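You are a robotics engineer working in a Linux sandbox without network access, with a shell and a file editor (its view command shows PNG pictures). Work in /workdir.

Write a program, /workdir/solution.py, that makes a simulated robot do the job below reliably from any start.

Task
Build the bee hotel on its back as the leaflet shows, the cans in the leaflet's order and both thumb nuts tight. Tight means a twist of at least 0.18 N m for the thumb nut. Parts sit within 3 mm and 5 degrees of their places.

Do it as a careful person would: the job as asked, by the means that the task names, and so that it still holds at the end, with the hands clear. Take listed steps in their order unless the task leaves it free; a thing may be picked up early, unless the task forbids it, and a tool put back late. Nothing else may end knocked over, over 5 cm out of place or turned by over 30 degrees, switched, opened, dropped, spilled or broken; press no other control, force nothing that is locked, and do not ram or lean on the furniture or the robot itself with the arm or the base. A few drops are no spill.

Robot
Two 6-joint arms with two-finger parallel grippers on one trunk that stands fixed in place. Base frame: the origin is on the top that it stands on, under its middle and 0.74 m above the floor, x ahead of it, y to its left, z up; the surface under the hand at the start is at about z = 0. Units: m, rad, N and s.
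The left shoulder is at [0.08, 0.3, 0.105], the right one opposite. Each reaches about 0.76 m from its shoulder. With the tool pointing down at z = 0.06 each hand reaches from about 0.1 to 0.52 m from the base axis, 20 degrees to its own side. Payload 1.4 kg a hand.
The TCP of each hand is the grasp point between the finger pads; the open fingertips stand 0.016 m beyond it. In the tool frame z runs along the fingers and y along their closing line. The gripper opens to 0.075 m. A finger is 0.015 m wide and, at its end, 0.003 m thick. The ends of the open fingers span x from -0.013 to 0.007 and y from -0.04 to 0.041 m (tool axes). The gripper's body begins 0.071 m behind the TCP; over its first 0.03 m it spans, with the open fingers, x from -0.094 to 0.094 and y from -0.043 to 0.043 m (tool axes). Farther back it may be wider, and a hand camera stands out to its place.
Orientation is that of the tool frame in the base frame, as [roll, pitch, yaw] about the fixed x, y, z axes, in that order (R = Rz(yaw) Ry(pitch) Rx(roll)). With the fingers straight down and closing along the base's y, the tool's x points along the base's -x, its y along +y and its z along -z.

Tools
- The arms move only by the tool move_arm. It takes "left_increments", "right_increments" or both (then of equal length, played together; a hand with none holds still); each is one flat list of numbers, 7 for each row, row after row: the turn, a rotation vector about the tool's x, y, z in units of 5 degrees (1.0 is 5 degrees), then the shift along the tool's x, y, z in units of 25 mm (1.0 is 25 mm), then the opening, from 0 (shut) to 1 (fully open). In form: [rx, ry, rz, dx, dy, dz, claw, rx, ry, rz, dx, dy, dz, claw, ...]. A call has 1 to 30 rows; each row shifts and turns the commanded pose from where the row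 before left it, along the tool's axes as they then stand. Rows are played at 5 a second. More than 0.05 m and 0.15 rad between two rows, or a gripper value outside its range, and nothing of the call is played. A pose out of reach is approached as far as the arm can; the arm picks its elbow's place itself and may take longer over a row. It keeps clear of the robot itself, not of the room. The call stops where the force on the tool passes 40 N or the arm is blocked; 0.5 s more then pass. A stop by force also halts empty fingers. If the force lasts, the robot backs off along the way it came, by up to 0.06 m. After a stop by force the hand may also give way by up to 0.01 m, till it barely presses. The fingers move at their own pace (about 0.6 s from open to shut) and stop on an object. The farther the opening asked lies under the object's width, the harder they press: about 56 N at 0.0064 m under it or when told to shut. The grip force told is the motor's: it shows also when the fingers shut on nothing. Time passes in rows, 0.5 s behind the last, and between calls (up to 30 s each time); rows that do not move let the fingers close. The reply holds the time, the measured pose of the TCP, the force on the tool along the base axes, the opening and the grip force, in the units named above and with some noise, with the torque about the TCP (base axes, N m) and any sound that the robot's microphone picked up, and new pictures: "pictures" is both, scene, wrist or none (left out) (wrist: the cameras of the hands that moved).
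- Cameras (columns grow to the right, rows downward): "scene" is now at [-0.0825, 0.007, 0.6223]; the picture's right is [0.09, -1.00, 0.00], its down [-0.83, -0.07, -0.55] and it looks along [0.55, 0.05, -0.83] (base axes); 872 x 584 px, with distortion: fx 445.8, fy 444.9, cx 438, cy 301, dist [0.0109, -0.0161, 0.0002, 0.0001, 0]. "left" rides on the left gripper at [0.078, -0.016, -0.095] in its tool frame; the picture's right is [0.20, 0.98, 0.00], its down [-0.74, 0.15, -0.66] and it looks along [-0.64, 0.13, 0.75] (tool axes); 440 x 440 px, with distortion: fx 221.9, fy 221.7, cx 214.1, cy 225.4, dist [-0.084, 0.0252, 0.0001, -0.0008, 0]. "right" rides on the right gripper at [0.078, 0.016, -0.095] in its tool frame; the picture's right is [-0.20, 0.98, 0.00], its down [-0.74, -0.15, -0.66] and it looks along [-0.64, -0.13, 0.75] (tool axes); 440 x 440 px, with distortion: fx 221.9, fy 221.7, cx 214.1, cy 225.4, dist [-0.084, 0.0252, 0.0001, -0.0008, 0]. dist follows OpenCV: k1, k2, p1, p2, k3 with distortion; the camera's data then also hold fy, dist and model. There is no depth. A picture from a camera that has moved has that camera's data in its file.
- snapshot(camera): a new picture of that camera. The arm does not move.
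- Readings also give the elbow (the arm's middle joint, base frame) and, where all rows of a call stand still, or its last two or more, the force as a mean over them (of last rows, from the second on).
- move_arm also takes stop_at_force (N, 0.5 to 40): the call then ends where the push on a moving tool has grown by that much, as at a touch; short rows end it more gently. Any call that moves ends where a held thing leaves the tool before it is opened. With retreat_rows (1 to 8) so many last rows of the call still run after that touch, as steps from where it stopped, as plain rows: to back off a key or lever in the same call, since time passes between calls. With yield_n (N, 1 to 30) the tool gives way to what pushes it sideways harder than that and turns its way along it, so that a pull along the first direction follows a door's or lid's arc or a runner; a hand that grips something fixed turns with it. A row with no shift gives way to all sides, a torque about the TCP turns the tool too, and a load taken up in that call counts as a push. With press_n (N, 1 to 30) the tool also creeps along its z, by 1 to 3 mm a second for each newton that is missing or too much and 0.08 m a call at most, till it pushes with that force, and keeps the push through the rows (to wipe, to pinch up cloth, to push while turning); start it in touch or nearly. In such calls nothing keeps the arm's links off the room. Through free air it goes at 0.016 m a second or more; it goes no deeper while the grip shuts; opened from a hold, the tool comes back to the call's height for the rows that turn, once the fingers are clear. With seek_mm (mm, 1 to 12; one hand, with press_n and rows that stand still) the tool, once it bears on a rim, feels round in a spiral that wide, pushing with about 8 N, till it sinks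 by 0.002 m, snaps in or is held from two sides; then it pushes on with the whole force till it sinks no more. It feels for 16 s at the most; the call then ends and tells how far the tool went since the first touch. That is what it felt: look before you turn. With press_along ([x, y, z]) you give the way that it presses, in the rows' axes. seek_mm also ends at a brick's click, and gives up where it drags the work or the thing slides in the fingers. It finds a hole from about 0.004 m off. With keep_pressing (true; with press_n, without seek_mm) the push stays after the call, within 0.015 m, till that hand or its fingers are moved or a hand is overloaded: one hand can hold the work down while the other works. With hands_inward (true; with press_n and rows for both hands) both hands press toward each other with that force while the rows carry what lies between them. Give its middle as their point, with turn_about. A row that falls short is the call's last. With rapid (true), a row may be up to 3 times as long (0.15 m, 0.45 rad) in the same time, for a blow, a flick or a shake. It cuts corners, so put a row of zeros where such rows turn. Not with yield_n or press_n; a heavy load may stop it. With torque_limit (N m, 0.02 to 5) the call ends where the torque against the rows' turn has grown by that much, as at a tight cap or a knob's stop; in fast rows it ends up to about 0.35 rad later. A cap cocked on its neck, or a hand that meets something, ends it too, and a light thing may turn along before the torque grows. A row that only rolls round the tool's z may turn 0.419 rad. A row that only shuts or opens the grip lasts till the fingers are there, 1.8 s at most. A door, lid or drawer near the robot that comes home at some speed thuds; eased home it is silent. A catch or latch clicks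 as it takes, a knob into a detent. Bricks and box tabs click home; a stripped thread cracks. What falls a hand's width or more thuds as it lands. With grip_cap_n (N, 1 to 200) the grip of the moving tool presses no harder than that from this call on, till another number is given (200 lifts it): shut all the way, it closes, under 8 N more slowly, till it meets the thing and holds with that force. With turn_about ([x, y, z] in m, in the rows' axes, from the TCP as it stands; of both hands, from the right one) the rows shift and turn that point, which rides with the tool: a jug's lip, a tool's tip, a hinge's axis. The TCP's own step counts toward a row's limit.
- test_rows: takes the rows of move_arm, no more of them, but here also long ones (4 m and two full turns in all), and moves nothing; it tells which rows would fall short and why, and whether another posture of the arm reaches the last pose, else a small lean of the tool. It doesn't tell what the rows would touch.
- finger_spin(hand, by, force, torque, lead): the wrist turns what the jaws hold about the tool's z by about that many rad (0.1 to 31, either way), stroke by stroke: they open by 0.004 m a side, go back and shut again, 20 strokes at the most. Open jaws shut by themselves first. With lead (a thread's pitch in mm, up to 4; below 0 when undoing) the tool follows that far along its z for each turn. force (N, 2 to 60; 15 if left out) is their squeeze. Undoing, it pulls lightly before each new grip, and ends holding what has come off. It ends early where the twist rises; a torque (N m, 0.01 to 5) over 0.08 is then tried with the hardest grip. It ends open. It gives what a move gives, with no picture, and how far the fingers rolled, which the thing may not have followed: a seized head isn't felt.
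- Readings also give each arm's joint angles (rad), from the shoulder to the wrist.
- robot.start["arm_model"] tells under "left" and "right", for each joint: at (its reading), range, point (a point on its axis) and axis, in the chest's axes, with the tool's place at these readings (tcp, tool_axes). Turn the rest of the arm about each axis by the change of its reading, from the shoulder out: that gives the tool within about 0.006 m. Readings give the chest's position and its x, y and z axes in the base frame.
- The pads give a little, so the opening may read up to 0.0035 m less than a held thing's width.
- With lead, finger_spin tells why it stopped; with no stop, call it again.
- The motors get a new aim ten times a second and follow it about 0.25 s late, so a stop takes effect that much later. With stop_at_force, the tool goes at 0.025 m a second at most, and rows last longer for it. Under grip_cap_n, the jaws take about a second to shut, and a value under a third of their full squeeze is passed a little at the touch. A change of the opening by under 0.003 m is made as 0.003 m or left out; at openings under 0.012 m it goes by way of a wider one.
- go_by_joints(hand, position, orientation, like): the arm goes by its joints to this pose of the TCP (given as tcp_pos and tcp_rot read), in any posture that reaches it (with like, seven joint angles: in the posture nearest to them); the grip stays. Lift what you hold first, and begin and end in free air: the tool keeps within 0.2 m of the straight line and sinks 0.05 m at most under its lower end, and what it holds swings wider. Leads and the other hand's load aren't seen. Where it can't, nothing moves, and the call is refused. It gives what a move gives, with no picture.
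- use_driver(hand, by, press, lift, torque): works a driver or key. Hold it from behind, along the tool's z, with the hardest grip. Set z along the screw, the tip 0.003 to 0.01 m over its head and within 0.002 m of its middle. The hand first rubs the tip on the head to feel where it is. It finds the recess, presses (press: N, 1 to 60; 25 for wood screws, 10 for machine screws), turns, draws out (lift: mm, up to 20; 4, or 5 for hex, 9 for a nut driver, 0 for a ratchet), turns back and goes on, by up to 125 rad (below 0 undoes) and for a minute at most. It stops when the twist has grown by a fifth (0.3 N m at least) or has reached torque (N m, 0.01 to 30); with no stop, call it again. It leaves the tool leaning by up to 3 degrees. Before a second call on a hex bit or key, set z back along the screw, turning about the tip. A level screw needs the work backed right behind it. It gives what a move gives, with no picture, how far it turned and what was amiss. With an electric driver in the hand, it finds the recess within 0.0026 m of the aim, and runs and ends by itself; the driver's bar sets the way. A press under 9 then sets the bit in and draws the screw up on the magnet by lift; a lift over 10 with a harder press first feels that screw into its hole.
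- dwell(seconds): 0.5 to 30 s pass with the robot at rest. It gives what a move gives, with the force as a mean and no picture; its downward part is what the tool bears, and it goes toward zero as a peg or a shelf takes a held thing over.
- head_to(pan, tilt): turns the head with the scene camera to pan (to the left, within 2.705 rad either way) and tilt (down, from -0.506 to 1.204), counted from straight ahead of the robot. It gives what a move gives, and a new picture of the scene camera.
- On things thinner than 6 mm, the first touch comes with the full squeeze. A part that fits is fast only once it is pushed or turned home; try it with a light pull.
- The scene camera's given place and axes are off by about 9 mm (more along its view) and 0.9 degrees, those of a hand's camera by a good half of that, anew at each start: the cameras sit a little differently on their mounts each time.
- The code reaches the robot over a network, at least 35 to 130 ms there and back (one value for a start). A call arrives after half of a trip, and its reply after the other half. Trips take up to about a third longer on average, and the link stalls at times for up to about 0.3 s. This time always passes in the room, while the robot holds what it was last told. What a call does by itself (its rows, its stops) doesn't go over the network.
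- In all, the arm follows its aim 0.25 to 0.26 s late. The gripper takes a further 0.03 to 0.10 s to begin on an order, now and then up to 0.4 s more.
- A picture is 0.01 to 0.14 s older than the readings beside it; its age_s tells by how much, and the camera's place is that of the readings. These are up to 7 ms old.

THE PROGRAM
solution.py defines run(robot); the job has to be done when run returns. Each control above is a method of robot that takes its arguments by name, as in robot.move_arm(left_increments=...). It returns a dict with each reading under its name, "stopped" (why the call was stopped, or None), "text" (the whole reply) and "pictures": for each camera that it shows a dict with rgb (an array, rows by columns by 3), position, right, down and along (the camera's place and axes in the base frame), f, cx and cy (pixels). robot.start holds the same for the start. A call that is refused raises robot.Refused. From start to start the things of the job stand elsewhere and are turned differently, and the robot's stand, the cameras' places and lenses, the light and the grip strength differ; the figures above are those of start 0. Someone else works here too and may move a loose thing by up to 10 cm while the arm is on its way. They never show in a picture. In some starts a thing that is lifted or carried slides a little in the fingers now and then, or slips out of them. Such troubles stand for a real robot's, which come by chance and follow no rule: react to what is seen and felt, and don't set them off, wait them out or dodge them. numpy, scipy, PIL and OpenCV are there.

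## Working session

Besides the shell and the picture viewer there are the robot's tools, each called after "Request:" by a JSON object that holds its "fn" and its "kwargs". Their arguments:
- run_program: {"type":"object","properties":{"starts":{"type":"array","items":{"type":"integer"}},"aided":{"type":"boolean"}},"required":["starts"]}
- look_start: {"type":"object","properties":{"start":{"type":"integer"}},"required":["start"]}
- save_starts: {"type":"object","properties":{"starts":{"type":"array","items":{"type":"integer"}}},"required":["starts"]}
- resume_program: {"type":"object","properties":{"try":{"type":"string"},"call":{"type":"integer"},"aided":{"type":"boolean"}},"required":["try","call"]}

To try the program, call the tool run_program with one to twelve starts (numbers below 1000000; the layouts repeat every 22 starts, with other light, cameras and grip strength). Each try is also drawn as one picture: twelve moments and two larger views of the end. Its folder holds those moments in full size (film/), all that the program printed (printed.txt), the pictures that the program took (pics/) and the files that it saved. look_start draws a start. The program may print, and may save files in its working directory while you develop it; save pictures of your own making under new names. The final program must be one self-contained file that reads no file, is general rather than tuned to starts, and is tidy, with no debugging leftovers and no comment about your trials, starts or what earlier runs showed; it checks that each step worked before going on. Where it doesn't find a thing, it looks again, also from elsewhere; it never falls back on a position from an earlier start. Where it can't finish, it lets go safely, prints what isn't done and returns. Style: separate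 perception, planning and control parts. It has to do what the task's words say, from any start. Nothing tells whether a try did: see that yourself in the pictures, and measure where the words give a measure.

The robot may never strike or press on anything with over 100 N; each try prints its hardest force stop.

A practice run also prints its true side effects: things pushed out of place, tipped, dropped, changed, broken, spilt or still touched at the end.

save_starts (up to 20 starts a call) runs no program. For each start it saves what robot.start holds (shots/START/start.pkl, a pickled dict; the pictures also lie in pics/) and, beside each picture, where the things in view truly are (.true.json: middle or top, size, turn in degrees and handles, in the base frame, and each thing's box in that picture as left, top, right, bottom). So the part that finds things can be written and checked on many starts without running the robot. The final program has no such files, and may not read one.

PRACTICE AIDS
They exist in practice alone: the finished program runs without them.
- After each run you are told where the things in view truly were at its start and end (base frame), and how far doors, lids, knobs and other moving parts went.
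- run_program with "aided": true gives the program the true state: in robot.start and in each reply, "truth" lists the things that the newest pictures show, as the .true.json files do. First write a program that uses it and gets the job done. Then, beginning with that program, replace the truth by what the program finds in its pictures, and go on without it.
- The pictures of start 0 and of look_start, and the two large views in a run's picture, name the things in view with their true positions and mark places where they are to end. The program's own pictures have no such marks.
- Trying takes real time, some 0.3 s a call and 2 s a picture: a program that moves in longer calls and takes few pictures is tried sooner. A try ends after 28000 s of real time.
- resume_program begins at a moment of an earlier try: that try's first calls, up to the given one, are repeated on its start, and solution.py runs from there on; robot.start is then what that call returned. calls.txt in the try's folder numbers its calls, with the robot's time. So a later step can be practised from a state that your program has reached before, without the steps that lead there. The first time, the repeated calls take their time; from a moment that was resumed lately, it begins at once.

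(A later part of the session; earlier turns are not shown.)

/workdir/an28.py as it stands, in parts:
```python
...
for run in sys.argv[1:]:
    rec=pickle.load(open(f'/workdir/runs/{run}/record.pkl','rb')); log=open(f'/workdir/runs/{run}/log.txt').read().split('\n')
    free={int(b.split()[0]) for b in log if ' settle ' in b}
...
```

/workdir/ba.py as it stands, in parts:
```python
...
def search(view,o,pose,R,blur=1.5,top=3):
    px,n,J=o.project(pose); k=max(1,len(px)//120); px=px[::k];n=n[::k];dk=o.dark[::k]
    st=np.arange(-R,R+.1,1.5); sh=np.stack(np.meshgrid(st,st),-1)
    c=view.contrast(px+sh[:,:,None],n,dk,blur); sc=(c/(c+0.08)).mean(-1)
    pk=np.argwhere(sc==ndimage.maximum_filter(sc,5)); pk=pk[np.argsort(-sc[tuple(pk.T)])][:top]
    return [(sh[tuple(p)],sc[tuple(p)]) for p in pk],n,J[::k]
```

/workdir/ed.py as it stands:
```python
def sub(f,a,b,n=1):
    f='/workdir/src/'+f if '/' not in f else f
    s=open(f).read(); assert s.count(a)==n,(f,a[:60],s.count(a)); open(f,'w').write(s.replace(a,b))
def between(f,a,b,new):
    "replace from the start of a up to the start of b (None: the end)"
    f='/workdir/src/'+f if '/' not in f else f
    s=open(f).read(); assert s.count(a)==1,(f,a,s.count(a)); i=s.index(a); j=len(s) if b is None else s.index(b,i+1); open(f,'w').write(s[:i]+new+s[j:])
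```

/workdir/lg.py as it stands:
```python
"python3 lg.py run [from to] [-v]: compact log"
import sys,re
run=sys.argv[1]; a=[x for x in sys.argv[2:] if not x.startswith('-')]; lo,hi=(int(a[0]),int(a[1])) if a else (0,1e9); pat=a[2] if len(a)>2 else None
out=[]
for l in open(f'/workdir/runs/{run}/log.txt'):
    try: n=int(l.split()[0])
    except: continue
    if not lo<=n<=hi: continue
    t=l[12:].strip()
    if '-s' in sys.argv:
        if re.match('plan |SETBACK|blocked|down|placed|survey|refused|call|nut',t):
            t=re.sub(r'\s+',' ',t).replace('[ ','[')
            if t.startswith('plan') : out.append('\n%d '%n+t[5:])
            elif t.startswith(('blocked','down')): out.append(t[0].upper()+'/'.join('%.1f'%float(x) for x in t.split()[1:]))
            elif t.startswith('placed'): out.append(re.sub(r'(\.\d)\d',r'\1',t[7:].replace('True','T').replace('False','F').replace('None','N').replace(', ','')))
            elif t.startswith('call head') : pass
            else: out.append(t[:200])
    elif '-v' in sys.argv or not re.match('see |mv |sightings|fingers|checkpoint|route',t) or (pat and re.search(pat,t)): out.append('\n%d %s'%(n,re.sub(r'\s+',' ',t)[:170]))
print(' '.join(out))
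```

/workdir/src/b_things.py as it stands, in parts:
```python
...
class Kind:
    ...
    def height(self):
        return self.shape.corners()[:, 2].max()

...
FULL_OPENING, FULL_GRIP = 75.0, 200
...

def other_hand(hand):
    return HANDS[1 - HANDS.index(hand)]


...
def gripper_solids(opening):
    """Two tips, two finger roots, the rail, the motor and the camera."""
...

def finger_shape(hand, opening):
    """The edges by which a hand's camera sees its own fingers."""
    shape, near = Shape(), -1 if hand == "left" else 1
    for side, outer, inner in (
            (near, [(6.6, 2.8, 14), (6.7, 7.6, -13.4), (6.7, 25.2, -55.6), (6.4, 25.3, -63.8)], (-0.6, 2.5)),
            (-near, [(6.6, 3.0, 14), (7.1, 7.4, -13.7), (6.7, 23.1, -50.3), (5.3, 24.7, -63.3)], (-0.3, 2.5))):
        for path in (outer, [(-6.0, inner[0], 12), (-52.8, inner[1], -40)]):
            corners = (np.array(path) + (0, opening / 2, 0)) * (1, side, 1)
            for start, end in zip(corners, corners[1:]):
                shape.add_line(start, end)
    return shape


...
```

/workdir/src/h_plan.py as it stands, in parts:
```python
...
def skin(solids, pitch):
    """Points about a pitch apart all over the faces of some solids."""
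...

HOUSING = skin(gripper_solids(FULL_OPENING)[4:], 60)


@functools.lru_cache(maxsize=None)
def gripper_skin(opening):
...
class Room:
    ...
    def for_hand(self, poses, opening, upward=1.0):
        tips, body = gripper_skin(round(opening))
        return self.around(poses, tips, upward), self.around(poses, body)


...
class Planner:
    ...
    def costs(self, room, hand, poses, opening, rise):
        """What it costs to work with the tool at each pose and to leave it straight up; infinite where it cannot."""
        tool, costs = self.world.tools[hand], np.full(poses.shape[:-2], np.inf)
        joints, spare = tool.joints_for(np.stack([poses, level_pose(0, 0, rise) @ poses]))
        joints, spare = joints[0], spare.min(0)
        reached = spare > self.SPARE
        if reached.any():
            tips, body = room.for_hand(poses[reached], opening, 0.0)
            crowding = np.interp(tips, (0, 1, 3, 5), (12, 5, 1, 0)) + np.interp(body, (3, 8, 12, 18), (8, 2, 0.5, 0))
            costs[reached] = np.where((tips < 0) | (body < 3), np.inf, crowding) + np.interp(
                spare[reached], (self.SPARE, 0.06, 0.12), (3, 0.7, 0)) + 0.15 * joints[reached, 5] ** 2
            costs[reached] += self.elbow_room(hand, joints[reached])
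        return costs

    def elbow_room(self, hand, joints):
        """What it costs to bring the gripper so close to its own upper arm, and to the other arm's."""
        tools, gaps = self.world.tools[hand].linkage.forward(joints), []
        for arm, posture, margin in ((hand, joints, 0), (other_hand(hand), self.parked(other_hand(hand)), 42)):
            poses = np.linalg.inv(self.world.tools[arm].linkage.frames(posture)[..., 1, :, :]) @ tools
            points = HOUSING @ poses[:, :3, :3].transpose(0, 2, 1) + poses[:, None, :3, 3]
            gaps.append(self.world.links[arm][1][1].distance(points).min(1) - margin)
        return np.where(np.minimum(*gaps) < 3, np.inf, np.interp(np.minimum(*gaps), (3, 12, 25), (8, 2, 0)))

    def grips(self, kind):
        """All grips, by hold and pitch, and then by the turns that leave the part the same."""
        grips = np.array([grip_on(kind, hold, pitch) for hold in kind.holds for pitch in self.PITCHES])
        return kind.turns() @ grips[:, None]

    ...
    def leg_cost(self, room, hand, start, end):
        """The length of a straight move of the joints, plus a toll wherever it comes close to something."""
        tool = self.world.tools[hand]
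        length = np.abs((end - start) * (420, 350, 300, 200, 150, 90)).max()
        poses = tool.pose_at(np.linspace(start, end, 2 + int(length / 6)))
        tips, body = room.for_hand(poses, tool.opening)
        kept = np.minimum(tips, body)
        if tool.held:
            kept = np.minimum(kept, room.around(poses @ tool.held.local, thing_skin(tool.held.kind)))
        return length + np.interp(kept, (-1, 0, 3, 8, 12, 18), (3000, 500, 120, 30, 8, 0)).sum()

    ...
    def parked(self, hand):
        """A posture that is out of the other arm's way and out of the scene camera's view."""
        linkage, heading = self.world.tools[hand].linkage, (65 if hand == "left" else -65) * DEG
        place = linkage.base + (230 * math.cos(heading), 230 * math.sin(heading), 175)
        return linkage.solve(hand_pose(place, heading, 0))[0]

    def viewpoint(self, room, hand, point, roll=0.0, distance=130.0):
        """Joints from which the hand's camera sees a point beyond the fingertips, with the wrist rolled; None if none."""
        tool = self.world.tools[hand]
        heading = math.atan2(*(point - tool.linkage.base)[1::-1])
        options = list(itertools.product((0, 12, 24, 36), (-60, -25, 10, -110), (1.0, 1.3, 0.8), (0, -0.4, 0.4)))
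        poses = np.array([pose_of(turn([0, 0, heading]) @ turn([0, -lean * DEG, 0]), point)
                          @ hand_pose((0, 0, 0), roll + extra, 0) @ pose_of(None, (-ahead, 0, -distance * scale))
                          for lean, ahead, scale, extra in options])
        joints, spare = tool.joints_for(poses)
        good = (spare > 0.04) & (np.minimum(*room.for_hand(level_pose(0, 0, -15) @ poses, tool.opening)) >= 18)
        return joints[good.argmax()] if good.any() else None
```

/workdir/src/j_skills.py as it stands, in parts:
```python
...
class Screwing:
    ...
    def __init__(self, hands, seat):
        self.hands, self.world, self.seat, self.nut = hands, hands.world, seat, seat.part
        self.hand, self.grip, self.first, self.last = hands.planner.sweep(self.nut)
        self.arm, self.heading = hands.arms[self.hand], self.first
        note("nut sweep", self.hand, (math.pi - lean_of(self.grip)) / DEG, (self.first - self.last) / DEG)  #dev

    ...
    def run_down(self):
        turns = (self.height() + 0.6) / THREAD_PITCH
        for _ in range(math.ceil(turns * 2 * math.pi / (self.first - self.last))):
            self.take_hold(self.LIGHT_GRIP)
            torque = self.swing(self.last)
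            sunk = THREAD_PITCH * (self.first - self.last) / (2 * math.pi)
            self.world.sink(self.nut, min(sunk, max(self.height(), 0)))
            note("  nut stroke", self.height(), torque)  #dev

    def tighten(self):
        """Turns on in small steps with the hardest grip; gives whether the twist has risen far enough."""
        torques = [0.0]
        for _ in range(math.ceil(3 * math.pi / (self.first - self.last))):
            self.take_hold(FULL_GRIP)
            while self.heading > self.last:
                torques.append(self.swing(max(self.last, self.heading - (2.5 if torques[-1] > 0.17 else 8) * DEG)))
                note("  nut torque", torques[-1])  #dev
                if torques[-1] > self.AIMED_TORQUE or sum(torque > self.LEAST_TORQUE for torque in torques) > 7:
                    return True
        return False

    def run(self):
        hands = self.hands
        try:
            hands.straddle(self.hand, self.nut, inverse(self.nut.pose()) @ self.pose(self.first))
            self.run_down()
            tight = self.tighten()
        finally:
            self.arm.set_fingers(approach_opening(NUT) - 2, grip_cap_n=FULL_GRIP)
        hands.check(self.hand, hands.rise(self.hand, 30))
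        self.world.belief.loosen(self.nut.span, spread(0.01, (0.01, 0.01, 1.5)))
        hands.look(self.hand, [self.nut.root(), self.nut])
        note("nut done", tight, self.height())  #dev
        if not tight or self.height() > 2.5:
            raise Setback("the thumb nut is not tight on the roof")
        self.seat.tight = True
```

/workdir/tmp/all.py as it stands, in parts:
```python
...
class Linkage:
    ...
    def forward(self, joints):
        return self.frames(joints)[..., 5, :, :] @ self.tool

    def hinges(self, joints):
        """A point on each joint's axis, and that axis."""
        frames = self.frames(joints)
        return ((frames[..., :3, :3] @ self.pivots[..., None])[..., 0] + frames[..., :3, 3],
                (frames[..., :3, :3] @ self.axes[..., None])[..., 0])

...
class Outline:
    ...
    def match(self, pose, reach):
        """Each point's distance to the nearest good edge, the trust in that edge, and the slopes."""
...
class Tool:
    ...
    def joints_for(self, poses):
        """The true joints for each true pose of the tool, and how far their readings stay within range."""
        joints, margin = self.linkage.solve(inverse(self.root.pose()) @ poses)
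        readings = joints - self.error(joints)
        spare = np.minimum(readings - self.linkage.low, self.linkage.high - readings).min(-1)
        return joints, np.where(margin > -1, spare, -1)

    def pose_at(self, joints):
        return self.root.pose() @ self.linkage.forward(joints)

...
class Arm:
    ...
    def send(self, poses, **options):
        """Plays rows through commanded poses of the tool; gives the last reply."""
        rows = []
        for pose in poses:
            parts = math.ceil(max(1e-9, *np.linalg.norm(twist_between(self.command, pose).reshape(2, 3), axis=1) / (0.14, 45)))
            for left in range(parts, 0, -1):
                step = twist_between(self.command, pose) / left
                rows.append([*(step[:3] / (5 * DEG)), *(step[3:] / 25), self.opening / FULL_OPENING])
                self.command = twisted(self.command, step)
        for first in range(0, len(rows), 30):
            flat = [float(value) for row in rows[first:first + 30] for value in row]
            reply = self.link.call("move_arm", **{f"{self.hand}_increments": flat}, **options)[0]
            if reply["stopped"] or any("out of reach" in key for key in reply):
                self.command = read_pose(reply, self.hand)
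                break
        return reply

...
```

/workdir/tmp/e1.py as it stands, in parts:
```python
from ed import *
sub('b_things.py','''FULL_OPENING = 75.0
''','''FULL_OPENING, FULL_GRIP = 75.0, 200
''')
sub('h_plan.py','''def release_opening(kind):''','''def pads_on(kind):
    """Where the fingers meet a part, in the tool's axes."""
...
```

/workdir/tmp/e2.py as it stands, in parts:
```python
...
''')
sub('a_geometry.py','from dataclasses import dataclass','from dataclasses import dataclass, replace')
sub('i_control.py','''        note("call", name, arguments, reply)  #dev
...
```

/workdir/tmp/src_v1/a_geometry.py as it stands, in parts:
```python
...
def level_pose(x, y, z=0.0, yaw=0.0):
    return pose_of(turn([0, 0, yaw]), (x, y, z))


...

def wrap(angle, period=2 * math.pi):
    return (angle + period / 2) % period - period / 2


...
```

```bash
cd /workdir; cat offplan.py; python3 lg.py 024_start11 508 532 "see|sight" | cut -c1-200 | tail -60
```

```text
"offline: plan the whole job from the first checkpoint of runs"
import sys,glob,os,time; sys.path.insert(0,'/workdir'); os.chdir('/workdir/tmp')
import devrun; from devrun import np
m=devrun.load()
for run in sys.argv[1:]:
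    cps=sorted(glob.glob('/workdir/runs/%s/cp/*.pkl'%run),key=lambda f:int(os.path.basename(f)[:-4]))
    old=devrun.restore(cps[0]); w=old.world; job=object.__new__(m.Job); job.world=w; job.planner=m.Planner(w); job.colours=old.colours
    if w.missing(): print(run,'missing'); continue
    out=[]; t=time.time(); job.lay_out_steps()
    for kind,seats in job.steps:
        s=kind.name[:5]+':'
        for _ in range(20):
            op=[x for x in seats if not x.part]
            if not op: break
            try: mv=job.planner.next_move([p for p in w.all_of(kind) if not p.fitted],op)
            except m.Setback: 
                s+=' FAIL'; mv=m.Move('x',np.eye(4),99,[p for p in w.all_of(kind) if not p.fitted][0],op[0])
            s+=' %s%.0f/%d%s'%(mv.hand[0],mv.cost,round(180-np.degrees(m.lean_of(mv.grip))),'' if mv.seat.owner else '*')
            mv.part.parent,mv.part.local=mv.seat.owner,mv.seat.local
            if mv.seat.owner: mv.seat.part=mv.part; mv.part.fitted=True
        if kind is not m.CANE: out.append(s)
    for seat in seats:
        h,g,a,b=job.planner.sweep(seat.part); out.append('%s p%.0f %.0f'%(h[0],180-np.degrees(m.lean_of(g)),np.degrees(a-b)))
    print(run[4:],' | '.join(out),'t%.0f'%(time.time()-t))
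516 width 25.00 
518 see left frame 0.59 s1 n19 [-0.00 0.02 -0.02 | -0.1 -0.3 -0.4] 
518 see left leaflet 0.55 s0 n52 [0.00 -0.01 0.12 | -0.0 0.2 0.0] 
518 see left leaflet 0.57 s0 n53 [0.00 -0.01 0.21 | -0.2 0.2 0.1] loose 1 
518 see left thumb nut 0.42 s0 n17 [-0.01 -0.00 0.02 | 0.2 -0.0 0.1] 
518 see left roof 0.81 s1 n103 [-0.02 0.04 0.27 | 0.4 0.2 -0.2] 
518 held [True] (-15.0 72.9 16.3 y124.8 l168.4) 
518 place roof (402.8 136.6 55.3 y-3.5 l0.1) clear 20.80 
519 call move_arm {'left_increments': 20} {'stopped': 'stopped in row 8 (left hand): the held thing left the tool; the commanded pose is now the measured one', 'stopped in ro 
519 SETBACK the roof has slipped out 
520 see scene frame 0.71 s1 n285 [-0.00 -0.04 -0.01 | -0.0 0.0 0.0] 
520 see scene leaflet 0.74 s1 n85 [0.01 0.01 -0.04 | 0.1 0.3 0.0] 
520 see scene rack 0.72 s0 n69 [-0.00 0.00 -0.01 | -0.1 0.0 0.0] 
520 see scene stand 0.75 s0 n58 [-0.00 0.01 0.00 | 0.0 -0.0 0.0] 
520 see scene thumb nut 0.72 s0 n49 [-0.00 -0.00 0.00 | 0.0 0.0 -0.0] 
520 see scene thumb nut 0.83 s0 n50 [-0.00 -0.00 -0.00 | 0.0 -0.0 0.0] 
522 call head_to {'pan': 0.45, 'tilt': 1.0} {} 
523 see scene frame 0.73 s0 n379 [-0.01 -0.03 0.05 | 0.0 -0.0 0.2] 
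523 see scene leaflet 0.60 s2 n391 [0.08 -0.01 -0.08 | 0.2 0.3 -0.1] 
523 see scene leaflet 0.63 s3 n391 [0.07 0.03 -0.86 | -0.9 2.1 -0.5] loose 1 
523 see scene rack 0.77 s1 n58 [0.02 -0.00 0.01 | -0.0 0.2 0.3] 
523 see scene stand 0.71 s1 n135 [-0.01 0.02 -0.03 | -0.2 0.1 0.0] 
523 see scene thumb nut 0.79 s0 n50 [0.00 0.00 -0.01 | -0.2 -0.0 0.0] 
523 see scene thumb nut 0.79 s0 n50 [0.00 0.00 -0.00 | -0.0 -0.0 -0.0] 
523 sightings scene roof 0.62/0.91@428,-93 0.61/0.91@428,-93 0.57/0.91@428,-93 
523 adopt roof (428.4 -93.4 0.0 y-1.3 l0.0) merit 0.51 
524 call head_to {'pan': -0.45, 'tilt': 1.0} {} 
525 see scene frame 0.73 s1 n337 [-0.00 -0.02 0.05 | -0.6 0.4 0.1] 
525 see scene leaflet 0.57 s1 n391 [0.06 0.00 -0.02 | 0.1 0.2 -0.1] 
525 see scene leaflet 0.60 s2 n390 [0.04 0.02 -0.86 | -1.1 2.2 -0.5] loose 1 
525 see scene rack 0.68 s0 n92 [-0.00 -0.00 -0.01 | 0.0 -0.0 0.1] 
525 see scene stand 0.64 s2 n135 [-0.00 0.01 -0.04 | -0.3 0.2 -0.1] 
525 see scene roof 0.90 s0 n167 [-0.02 -0.01 0.05 | 0.7 -0.2 0.2] 
525 see scene thumb nut 0.78 s0 n49 [0.00 -0.00 -0.00 | 0.0 0.0 -0.1] 
525 see scene thumb nut 0.84 s0 n49 [-0.00 -0.00 0.00 | 0.0 -0.0 0.0] 
526 call head_to {'pan': 0.15, 'tilt': 1.0} {} 
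527 see scene frame 0.73 s0 n381 [0.02 -0.03 -0.01 | -0.2 0.2 0.0] 
527 see scene leaflet 0.62 s1 n392 [0.05 -0.01 0.00 | 0.2 0.2 -0.1] 
527 see scene leaflet 0.65 s2 n390 [0.05 0.01 -0.70 | -0.9 1.8 -0.5] loose 1 
527 see scene rack 0.69 s1 n67 [0.01 0.00 0.02 | -0.1 0.2 0.2] 
527 see scene stand 0.68 s1 n135 [-0.01 0.01 -0.02 | -0.2 0.1 0.0] 
527 see scene roof 0.92 s0 n177 [-0.01 0.00 0.02 | -0.1 -0.0 0.1] 
527 see scene thumb nut 0.75 s0 n49 [0.00 -0.00 -0.00 | -0.0 0.0 -0.1] 
527 see scene thumb nut 0.81 s0 n50 [0.00 0.00 -0.00 | -0.0 -0.0 -0.0] 
527 plan roof right 1.86 direct 
530 see right frame 0.63 s1 n180 [0.07 -0.07 0.07 | -0.3 0.1 1.0] 
530 see right leaflet 0.53 s1 n48 [-0.02 -0.05 -0.01 | -0.0 0.6 0.1] 
530 see right leaflet 0.60 s5 n41 [0.06 0.09 -3.53 | -3.4 -2.6 -0.2] loose 1 
530 see right thumb nut 0.54 s2 n32 [0.04 0.05 -0.08 | -0.6 0.1 -0.3] 
530 see right thumb nut 0.57 s0 n31 [0.01 0.01 -0.00 | -1.1 -0.1 -0.1] loose 1 
530 see right roof 0.92 s7 n160 [0.12 0.02 0.02 | -0.3 -0.6 -0.1] 
530 pick roof right [True] (428.4 -93.3 0.0 y-1.2 l0.0) pitch 18.00 
531 settle 0.51 -0.79 
532 see right frame 0.58 s1 n152 [0.01 -0.01 0.09 | -0.4 0.1 0.2] 
532 see right frame 0.62 s1 n152 [0.03 -0.03 0.49 | -0.9 -1.8 0.5] loose 1 
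532 see right leaflet 0.80 s1 n29 [-0.03 -0.04 -0.00 | -0.0 0.2 0.2] 
532 see right thumb nut 0.52 s4 n40 [-0.00 0.04 -0.05 | -0.5 -0.6 0.0] 
532 see right thumb nut 0.56 s0 n40 [0.01 0.01 0.00 | -0.6 -0.6 -0.1] loose 1 
532 see right roof 0.87 s5 n137 [0.08 -0.00 0.06 | -0.2 -0.4 -0.1] 
532 pick roof right [True] (428.4 -93.3 0.0 y-1.1 l0.0) pitch 18.00
```

```bash
cd /workdir; cat > tmp/e.py <<'E'
from ed import *
sub('h_plan.py','''HOUSING = skin(gripper_solids(FULL_OPENING)[4:], 60)


''','')
between('h_plan.py','    def elbow_room(','    def grips(','''    def elbow_room(self, hand, joints):
        """For each posture, how far the gripper stays from where the robot would stop it to spare its own body."""
        own, other = (self.world.tools[arm].linkage for arm in (hand, other_hand(hand)))
        tools, pivots = own.forward(joints), own.hinges(joints)[0]
        points = guard_points(hand) @ tools[:, :3, :3].transpose(0, 2, 1) + tools[:, None, :3, 3]
        zones = [*BODY_ZONES, (pivots[:, None, 1], pivots[:, None, 2], 64),
                 (*other.hinges(self.parked(other_hand(hand)))[0][1:3], 88)]
        return np.min([distance_to_segment(points, start, end).min(1) - radius for start, end, radius in zones], 0)

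''')
sub('h_plan.py','''            costs[reached] += self.elbow_room(hand, joints[reached])
''','''            gaps = np.minimum(*(self.elbow_room(hand, level[reached]) for level in levels))
            costs[reached] += np.where(gaps < -2, np.inf, np.interp(gaps, (-2, 6, 15, 25), (10, 4, 1.2, 0)))
''')
sub('h_plan.py','''        joints, spare = tool.joints_for(np.stack([poses, level_pose(0, 0, rise) @ poses]))
        joints, spare = joints[0], spare.min(0)
''','''        levels, spare = tool.joints_for(np.stack([poses, level_pose(0, 0, rise) @ poses]))
        joints, spare = levels[0], spare.min(0)
''')
sub('h_plan.py','''        poses = tool.pose_at(np.linspace(start, end, 2 + int(length / 6)))
        tips, body = room.for_hand(poses, tool.opening)
        kept = np.minimum(tips, body)
''','''        postures = np.linspace(start, end, 2 + int(length / 6))
        poses = tool.pose_at(postures)
        kept = np.min([*room.for_hand(poses, tool.opening), self.elbow_room(hand, postures) + 3], 0)
''')
sub('h_plan.py','''        good = (spare > 0.04) & (np.minimum(*room.for_hand(level_pose(0, 0, -15) @ poses, tool.opening)) >= 18)
''','''        kept = np.min([*room.for_hand(level_pose(0, 0, -15) @ poses, tool.opening), self.elbow_room(hand, joints)], 0)
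        good = (spare > 0.04) & (kept >= 18)
''')
sub('a_geometry.py','''def wrap(''','''def distance_to_segment(points, start, end):
    span, offsets = np.subtract(end, start), points - start
    shares = np.clip((offsets * span).sum(-1) / (span * span).sum(-1), 0, 1)
    return np.linalg.norm(offsets - shares[..., None] * span, axis=-1)


def wrap(''')
sub('b_things.py','''

def other_hand(hand):''','''BODY_ZONES = [((44, 0, 0), (-167, 0, 500), 39), ((-11, 0, -10), (-11, 0, 0), 107),
              *(((29, y, 0), (29, y, 17), 135) for y in (-300, 300))]      # capsules that the robot keeps its hands out of


def other_hand(hand):''')
sub('b_things.py','''def finger_shape(''','''def guard_points(hand):
    """The points of a gripper that must not enter a zone round the robot's body."""
    corners = [(x, side * y, z) for x, y, z in ((-12, 20, -12), (-78, 48, -64), (-5, 44, -45)) for side in (-1, 0, 1)]
    return np.array([*corners, (81, -21 if hand == "left" else 21, -125)], float)


def finger_shape(''')
sub('j_skills.py','self.height() > 2.5','self.height() > 3.0')
E
PYTHONPATH=. python3 tmp/e.py; sed -n '/^FIXTURES/,/^def other/p' src/b_things.py
cat > lg.py <<'E'
"python3 lg.py run [from to [regex]] [-v|-s]: compact log"
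import sys,re
run=sys.argv[1]; a=[x for x in sys.argv[2:] if not x.startswith('-')]; lo,hi=(int(a[0]),int(a[1])) if a else (0,1e9); pat=a[2] if len(a)>2 else None
out=[]
for l in open(f'/workdir/runs/{run}/log.txt'):
    try: n=int(l.split()[0])
    except: continue
    if not lo<=n<=hi: continue
    t=l[12:].strip()
    if '-s' in sys.argv:
        if re.match('plan |SETBACK|blocked|down|placed|survey|refused|call|nut',t):
            t=re.sub(r'\s+',' ',t).replace('[ ','[')
            if t.startswith('plan') : out.append('\n%d '%n+t[5:].replace(' direct',''))
            elif t.startswith('blocked'): out.append('B'+'/'.join('%.1f'%float(x) for x in t.split()[1:]))
            elif t.startswith('down'): out.append('D%.1f'%float(t.split()[-1]))
            elif t.startswith('placed'):
                s=re.findall(r'True|False|None',t); v=[float(x) for x in t[t.rindex('[')+1:-1].split()]
                out.append(''.join(x[0] for x in s)+('' if max(map(abs,v))<2.5 else str([round(x,1) for x in v]).replace(',','')))
            elif t.startswith('call'):
                if 'out of reach' in t: out.append('OOR')
                elif "'stopped'" in t: out.append('STOP(%s)'%t[t.index("'stopped'")+11:][:70])
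                elif 'sound' in t or 'heard' in t: out.append(t[:160])
            elif t.startswith('refused'): out.append('ref')
            elif t.startswith('nut stroke'): out.append('%.1f/%02.0f'%(float(t.split()[2]),100*float(t.split()[3])))
            elif t.startswith('nut torque'): out.append('%02.0f'%(100*float(t.split()[2])))
            elif t.startswith('nut sweep'): out.append('\n%d '%n+t[4:])
            else: out.append(t[:200].replace('nut ','') if t.startswith('nut') else t[:200])
    elif '-v' in sys.argv or not re.match('see |mv |sightings|fingers|checkpoint|route',t) or (pat and re.search(pat,t)): out.append('\n%d %s'%(n,re.sub(r'\s+',' ',t)[:170]))
o=' '.join(out)
if '-q' in sys.argv: o='\n'.join(x for x in o.split('\n') if not re.fullmatch(r'\d+ [a-z ]+ [\d\.]+ D-?[0-2]\.\d T+ ?',x))
print(o)
E
python3 offplan.py 024_start6 024_start11 $(ls -d runs/0[12]*/cp | cut -d/ -f2 | awk -F_ '!s[$2]++' | tr '\n' ' ') 2>&1 | tail -14; python3 build.py dev
```

```text
FIXTURES = [Solid.prism(circle(56, 12), 0, 45), Solid.prism(circle(32, 12, (-10, 0)), 0, 400),
            *(Solid.prism(rectangle(24, 96, y - 102, y + 102), 0, 6) for y in (-300, 300)),
            *(Solid.prism(circle(50, 12, (60, y)), 0, 140) for y in (-300, 300))]
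BODY_ZONES = [((44, 0, 0), (-167, 0, 500), 39), ((-11, 0, -10), (-11, 0, 0), 107),
              *(((29, y, 0), (29, y, 17), 135) for y in (-300, 300))]      # capsules that the robot keeps its hands out of


def other_hand(hand):
start6 divid: l1/0 l1/0 | block: l1/6 | blue : l4/6 | yello: l5/18 | red c: l5/12 | cork: l0/6 l0/6 | log: l2/0 | roof: r4/35 | thumb: l4/35 l7/24 | l p0 180 | l p0 180 t4
start11 divid: l1/6 l1/0 | block: l1/0 | blue : l3/12 | yello: l4/12 | red c: l4/12 | cork: r1/12 l0/0 | log: l2/0 | roof: l1/12 | thumb: l4/35 r2/24 | l p0 180 | l p6 180 t2
start0 divid: l2/0 l2/0 | block: l2/6 | blue : l3/12 | yello: r5/30 | red c: l9/12* r6/35 | cork: l3/0 r1/12 | log: r3/18 | roof: r2/12 | thumb: l0/12 l0/6 | l p6 165 | l p18 120 t4
start1 divid: l1/12 l1/6 | block: l1/12 | blue : l3/12 | yello: l5/18 | red c: r6/35 | cork: r1/6 l0/6 | log: r2/12 | roof: r4/0* r2/18 | thumb: l1/18 r1/12 | l p24 105 | r p24 120 t3
start10 divid: l1/6 l0/0 | block: l1/6 | blue : l2/0 | yello: l8/12* r5/30 | red c: r5/6 | cork: l1/0 r0/0 | log: r6/12 | roof: r1/6 | thumb: r1/18 r0/6 | l p12 135 | r p6 165 t5
start2 divid: l2/6 l2/0 | block: l2/6 | blue : l3/18 | yello: l4/12 | red c: l6/18 | cork: l0/6 l0/6 | log: r6/35 | roof: r3/24 | thumb: l3/24 r2/24 | l p18 135 | l p24 120 t2
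start3 divid: l1/0 l0/0 | block: l1/0 | blue : l3/12 | yello: l3/12 | red c: l3/12 | cork: l0/0 l0/0 | log: l3/18 | roof: r5/12* l1/6 | thumb: r2/24 r3/0* l0/6 | l p6 180 | l p12 120 t7
013_start4 missing
013_start5 missing
start6 divid: l1/0 l0/0 | block: l1/0 | blue : l4/6 | yello: l5/18 | red c: l6/12 | cork: l0/6 l0/6 | log: l2/0 | roof: r4/35 | thumb: l4/35 l7/24 | l p0 180 | l p0 180 t4
013_start7 missing
start8 divid: l3/12 l2/12 | block: l1/0 | blue : l3/18 | yello: l9/18 | red c: l5/12 | cork: l3/24 l1/12 | log: l3/6 | roof: l2/12 | thumb: l0/12 l0/0 | l p0 180 | l p0 180 t5
start9 divid: l1/6 l1/0 | block: l1/0 | blue : l3/12 | yello: l5/18 | red c: l6/18 | cork: l3/24 l0/6 | log: l3/18 | roof: r3/30 | thumb: l3/30 l0/0 | l p6 180 | l p18 135 t2
start11 divid: l1/6 l1/0 | block: l1/0 | blue : l3/12 | yello: l4/12 | red c: l4/12 | cork: r1/12 l0/0 | log: l2/0 | roof: l1/12 | thumb: l4/35 r2/24 | l p0 180 | l p6 180 t2
7 lines
```

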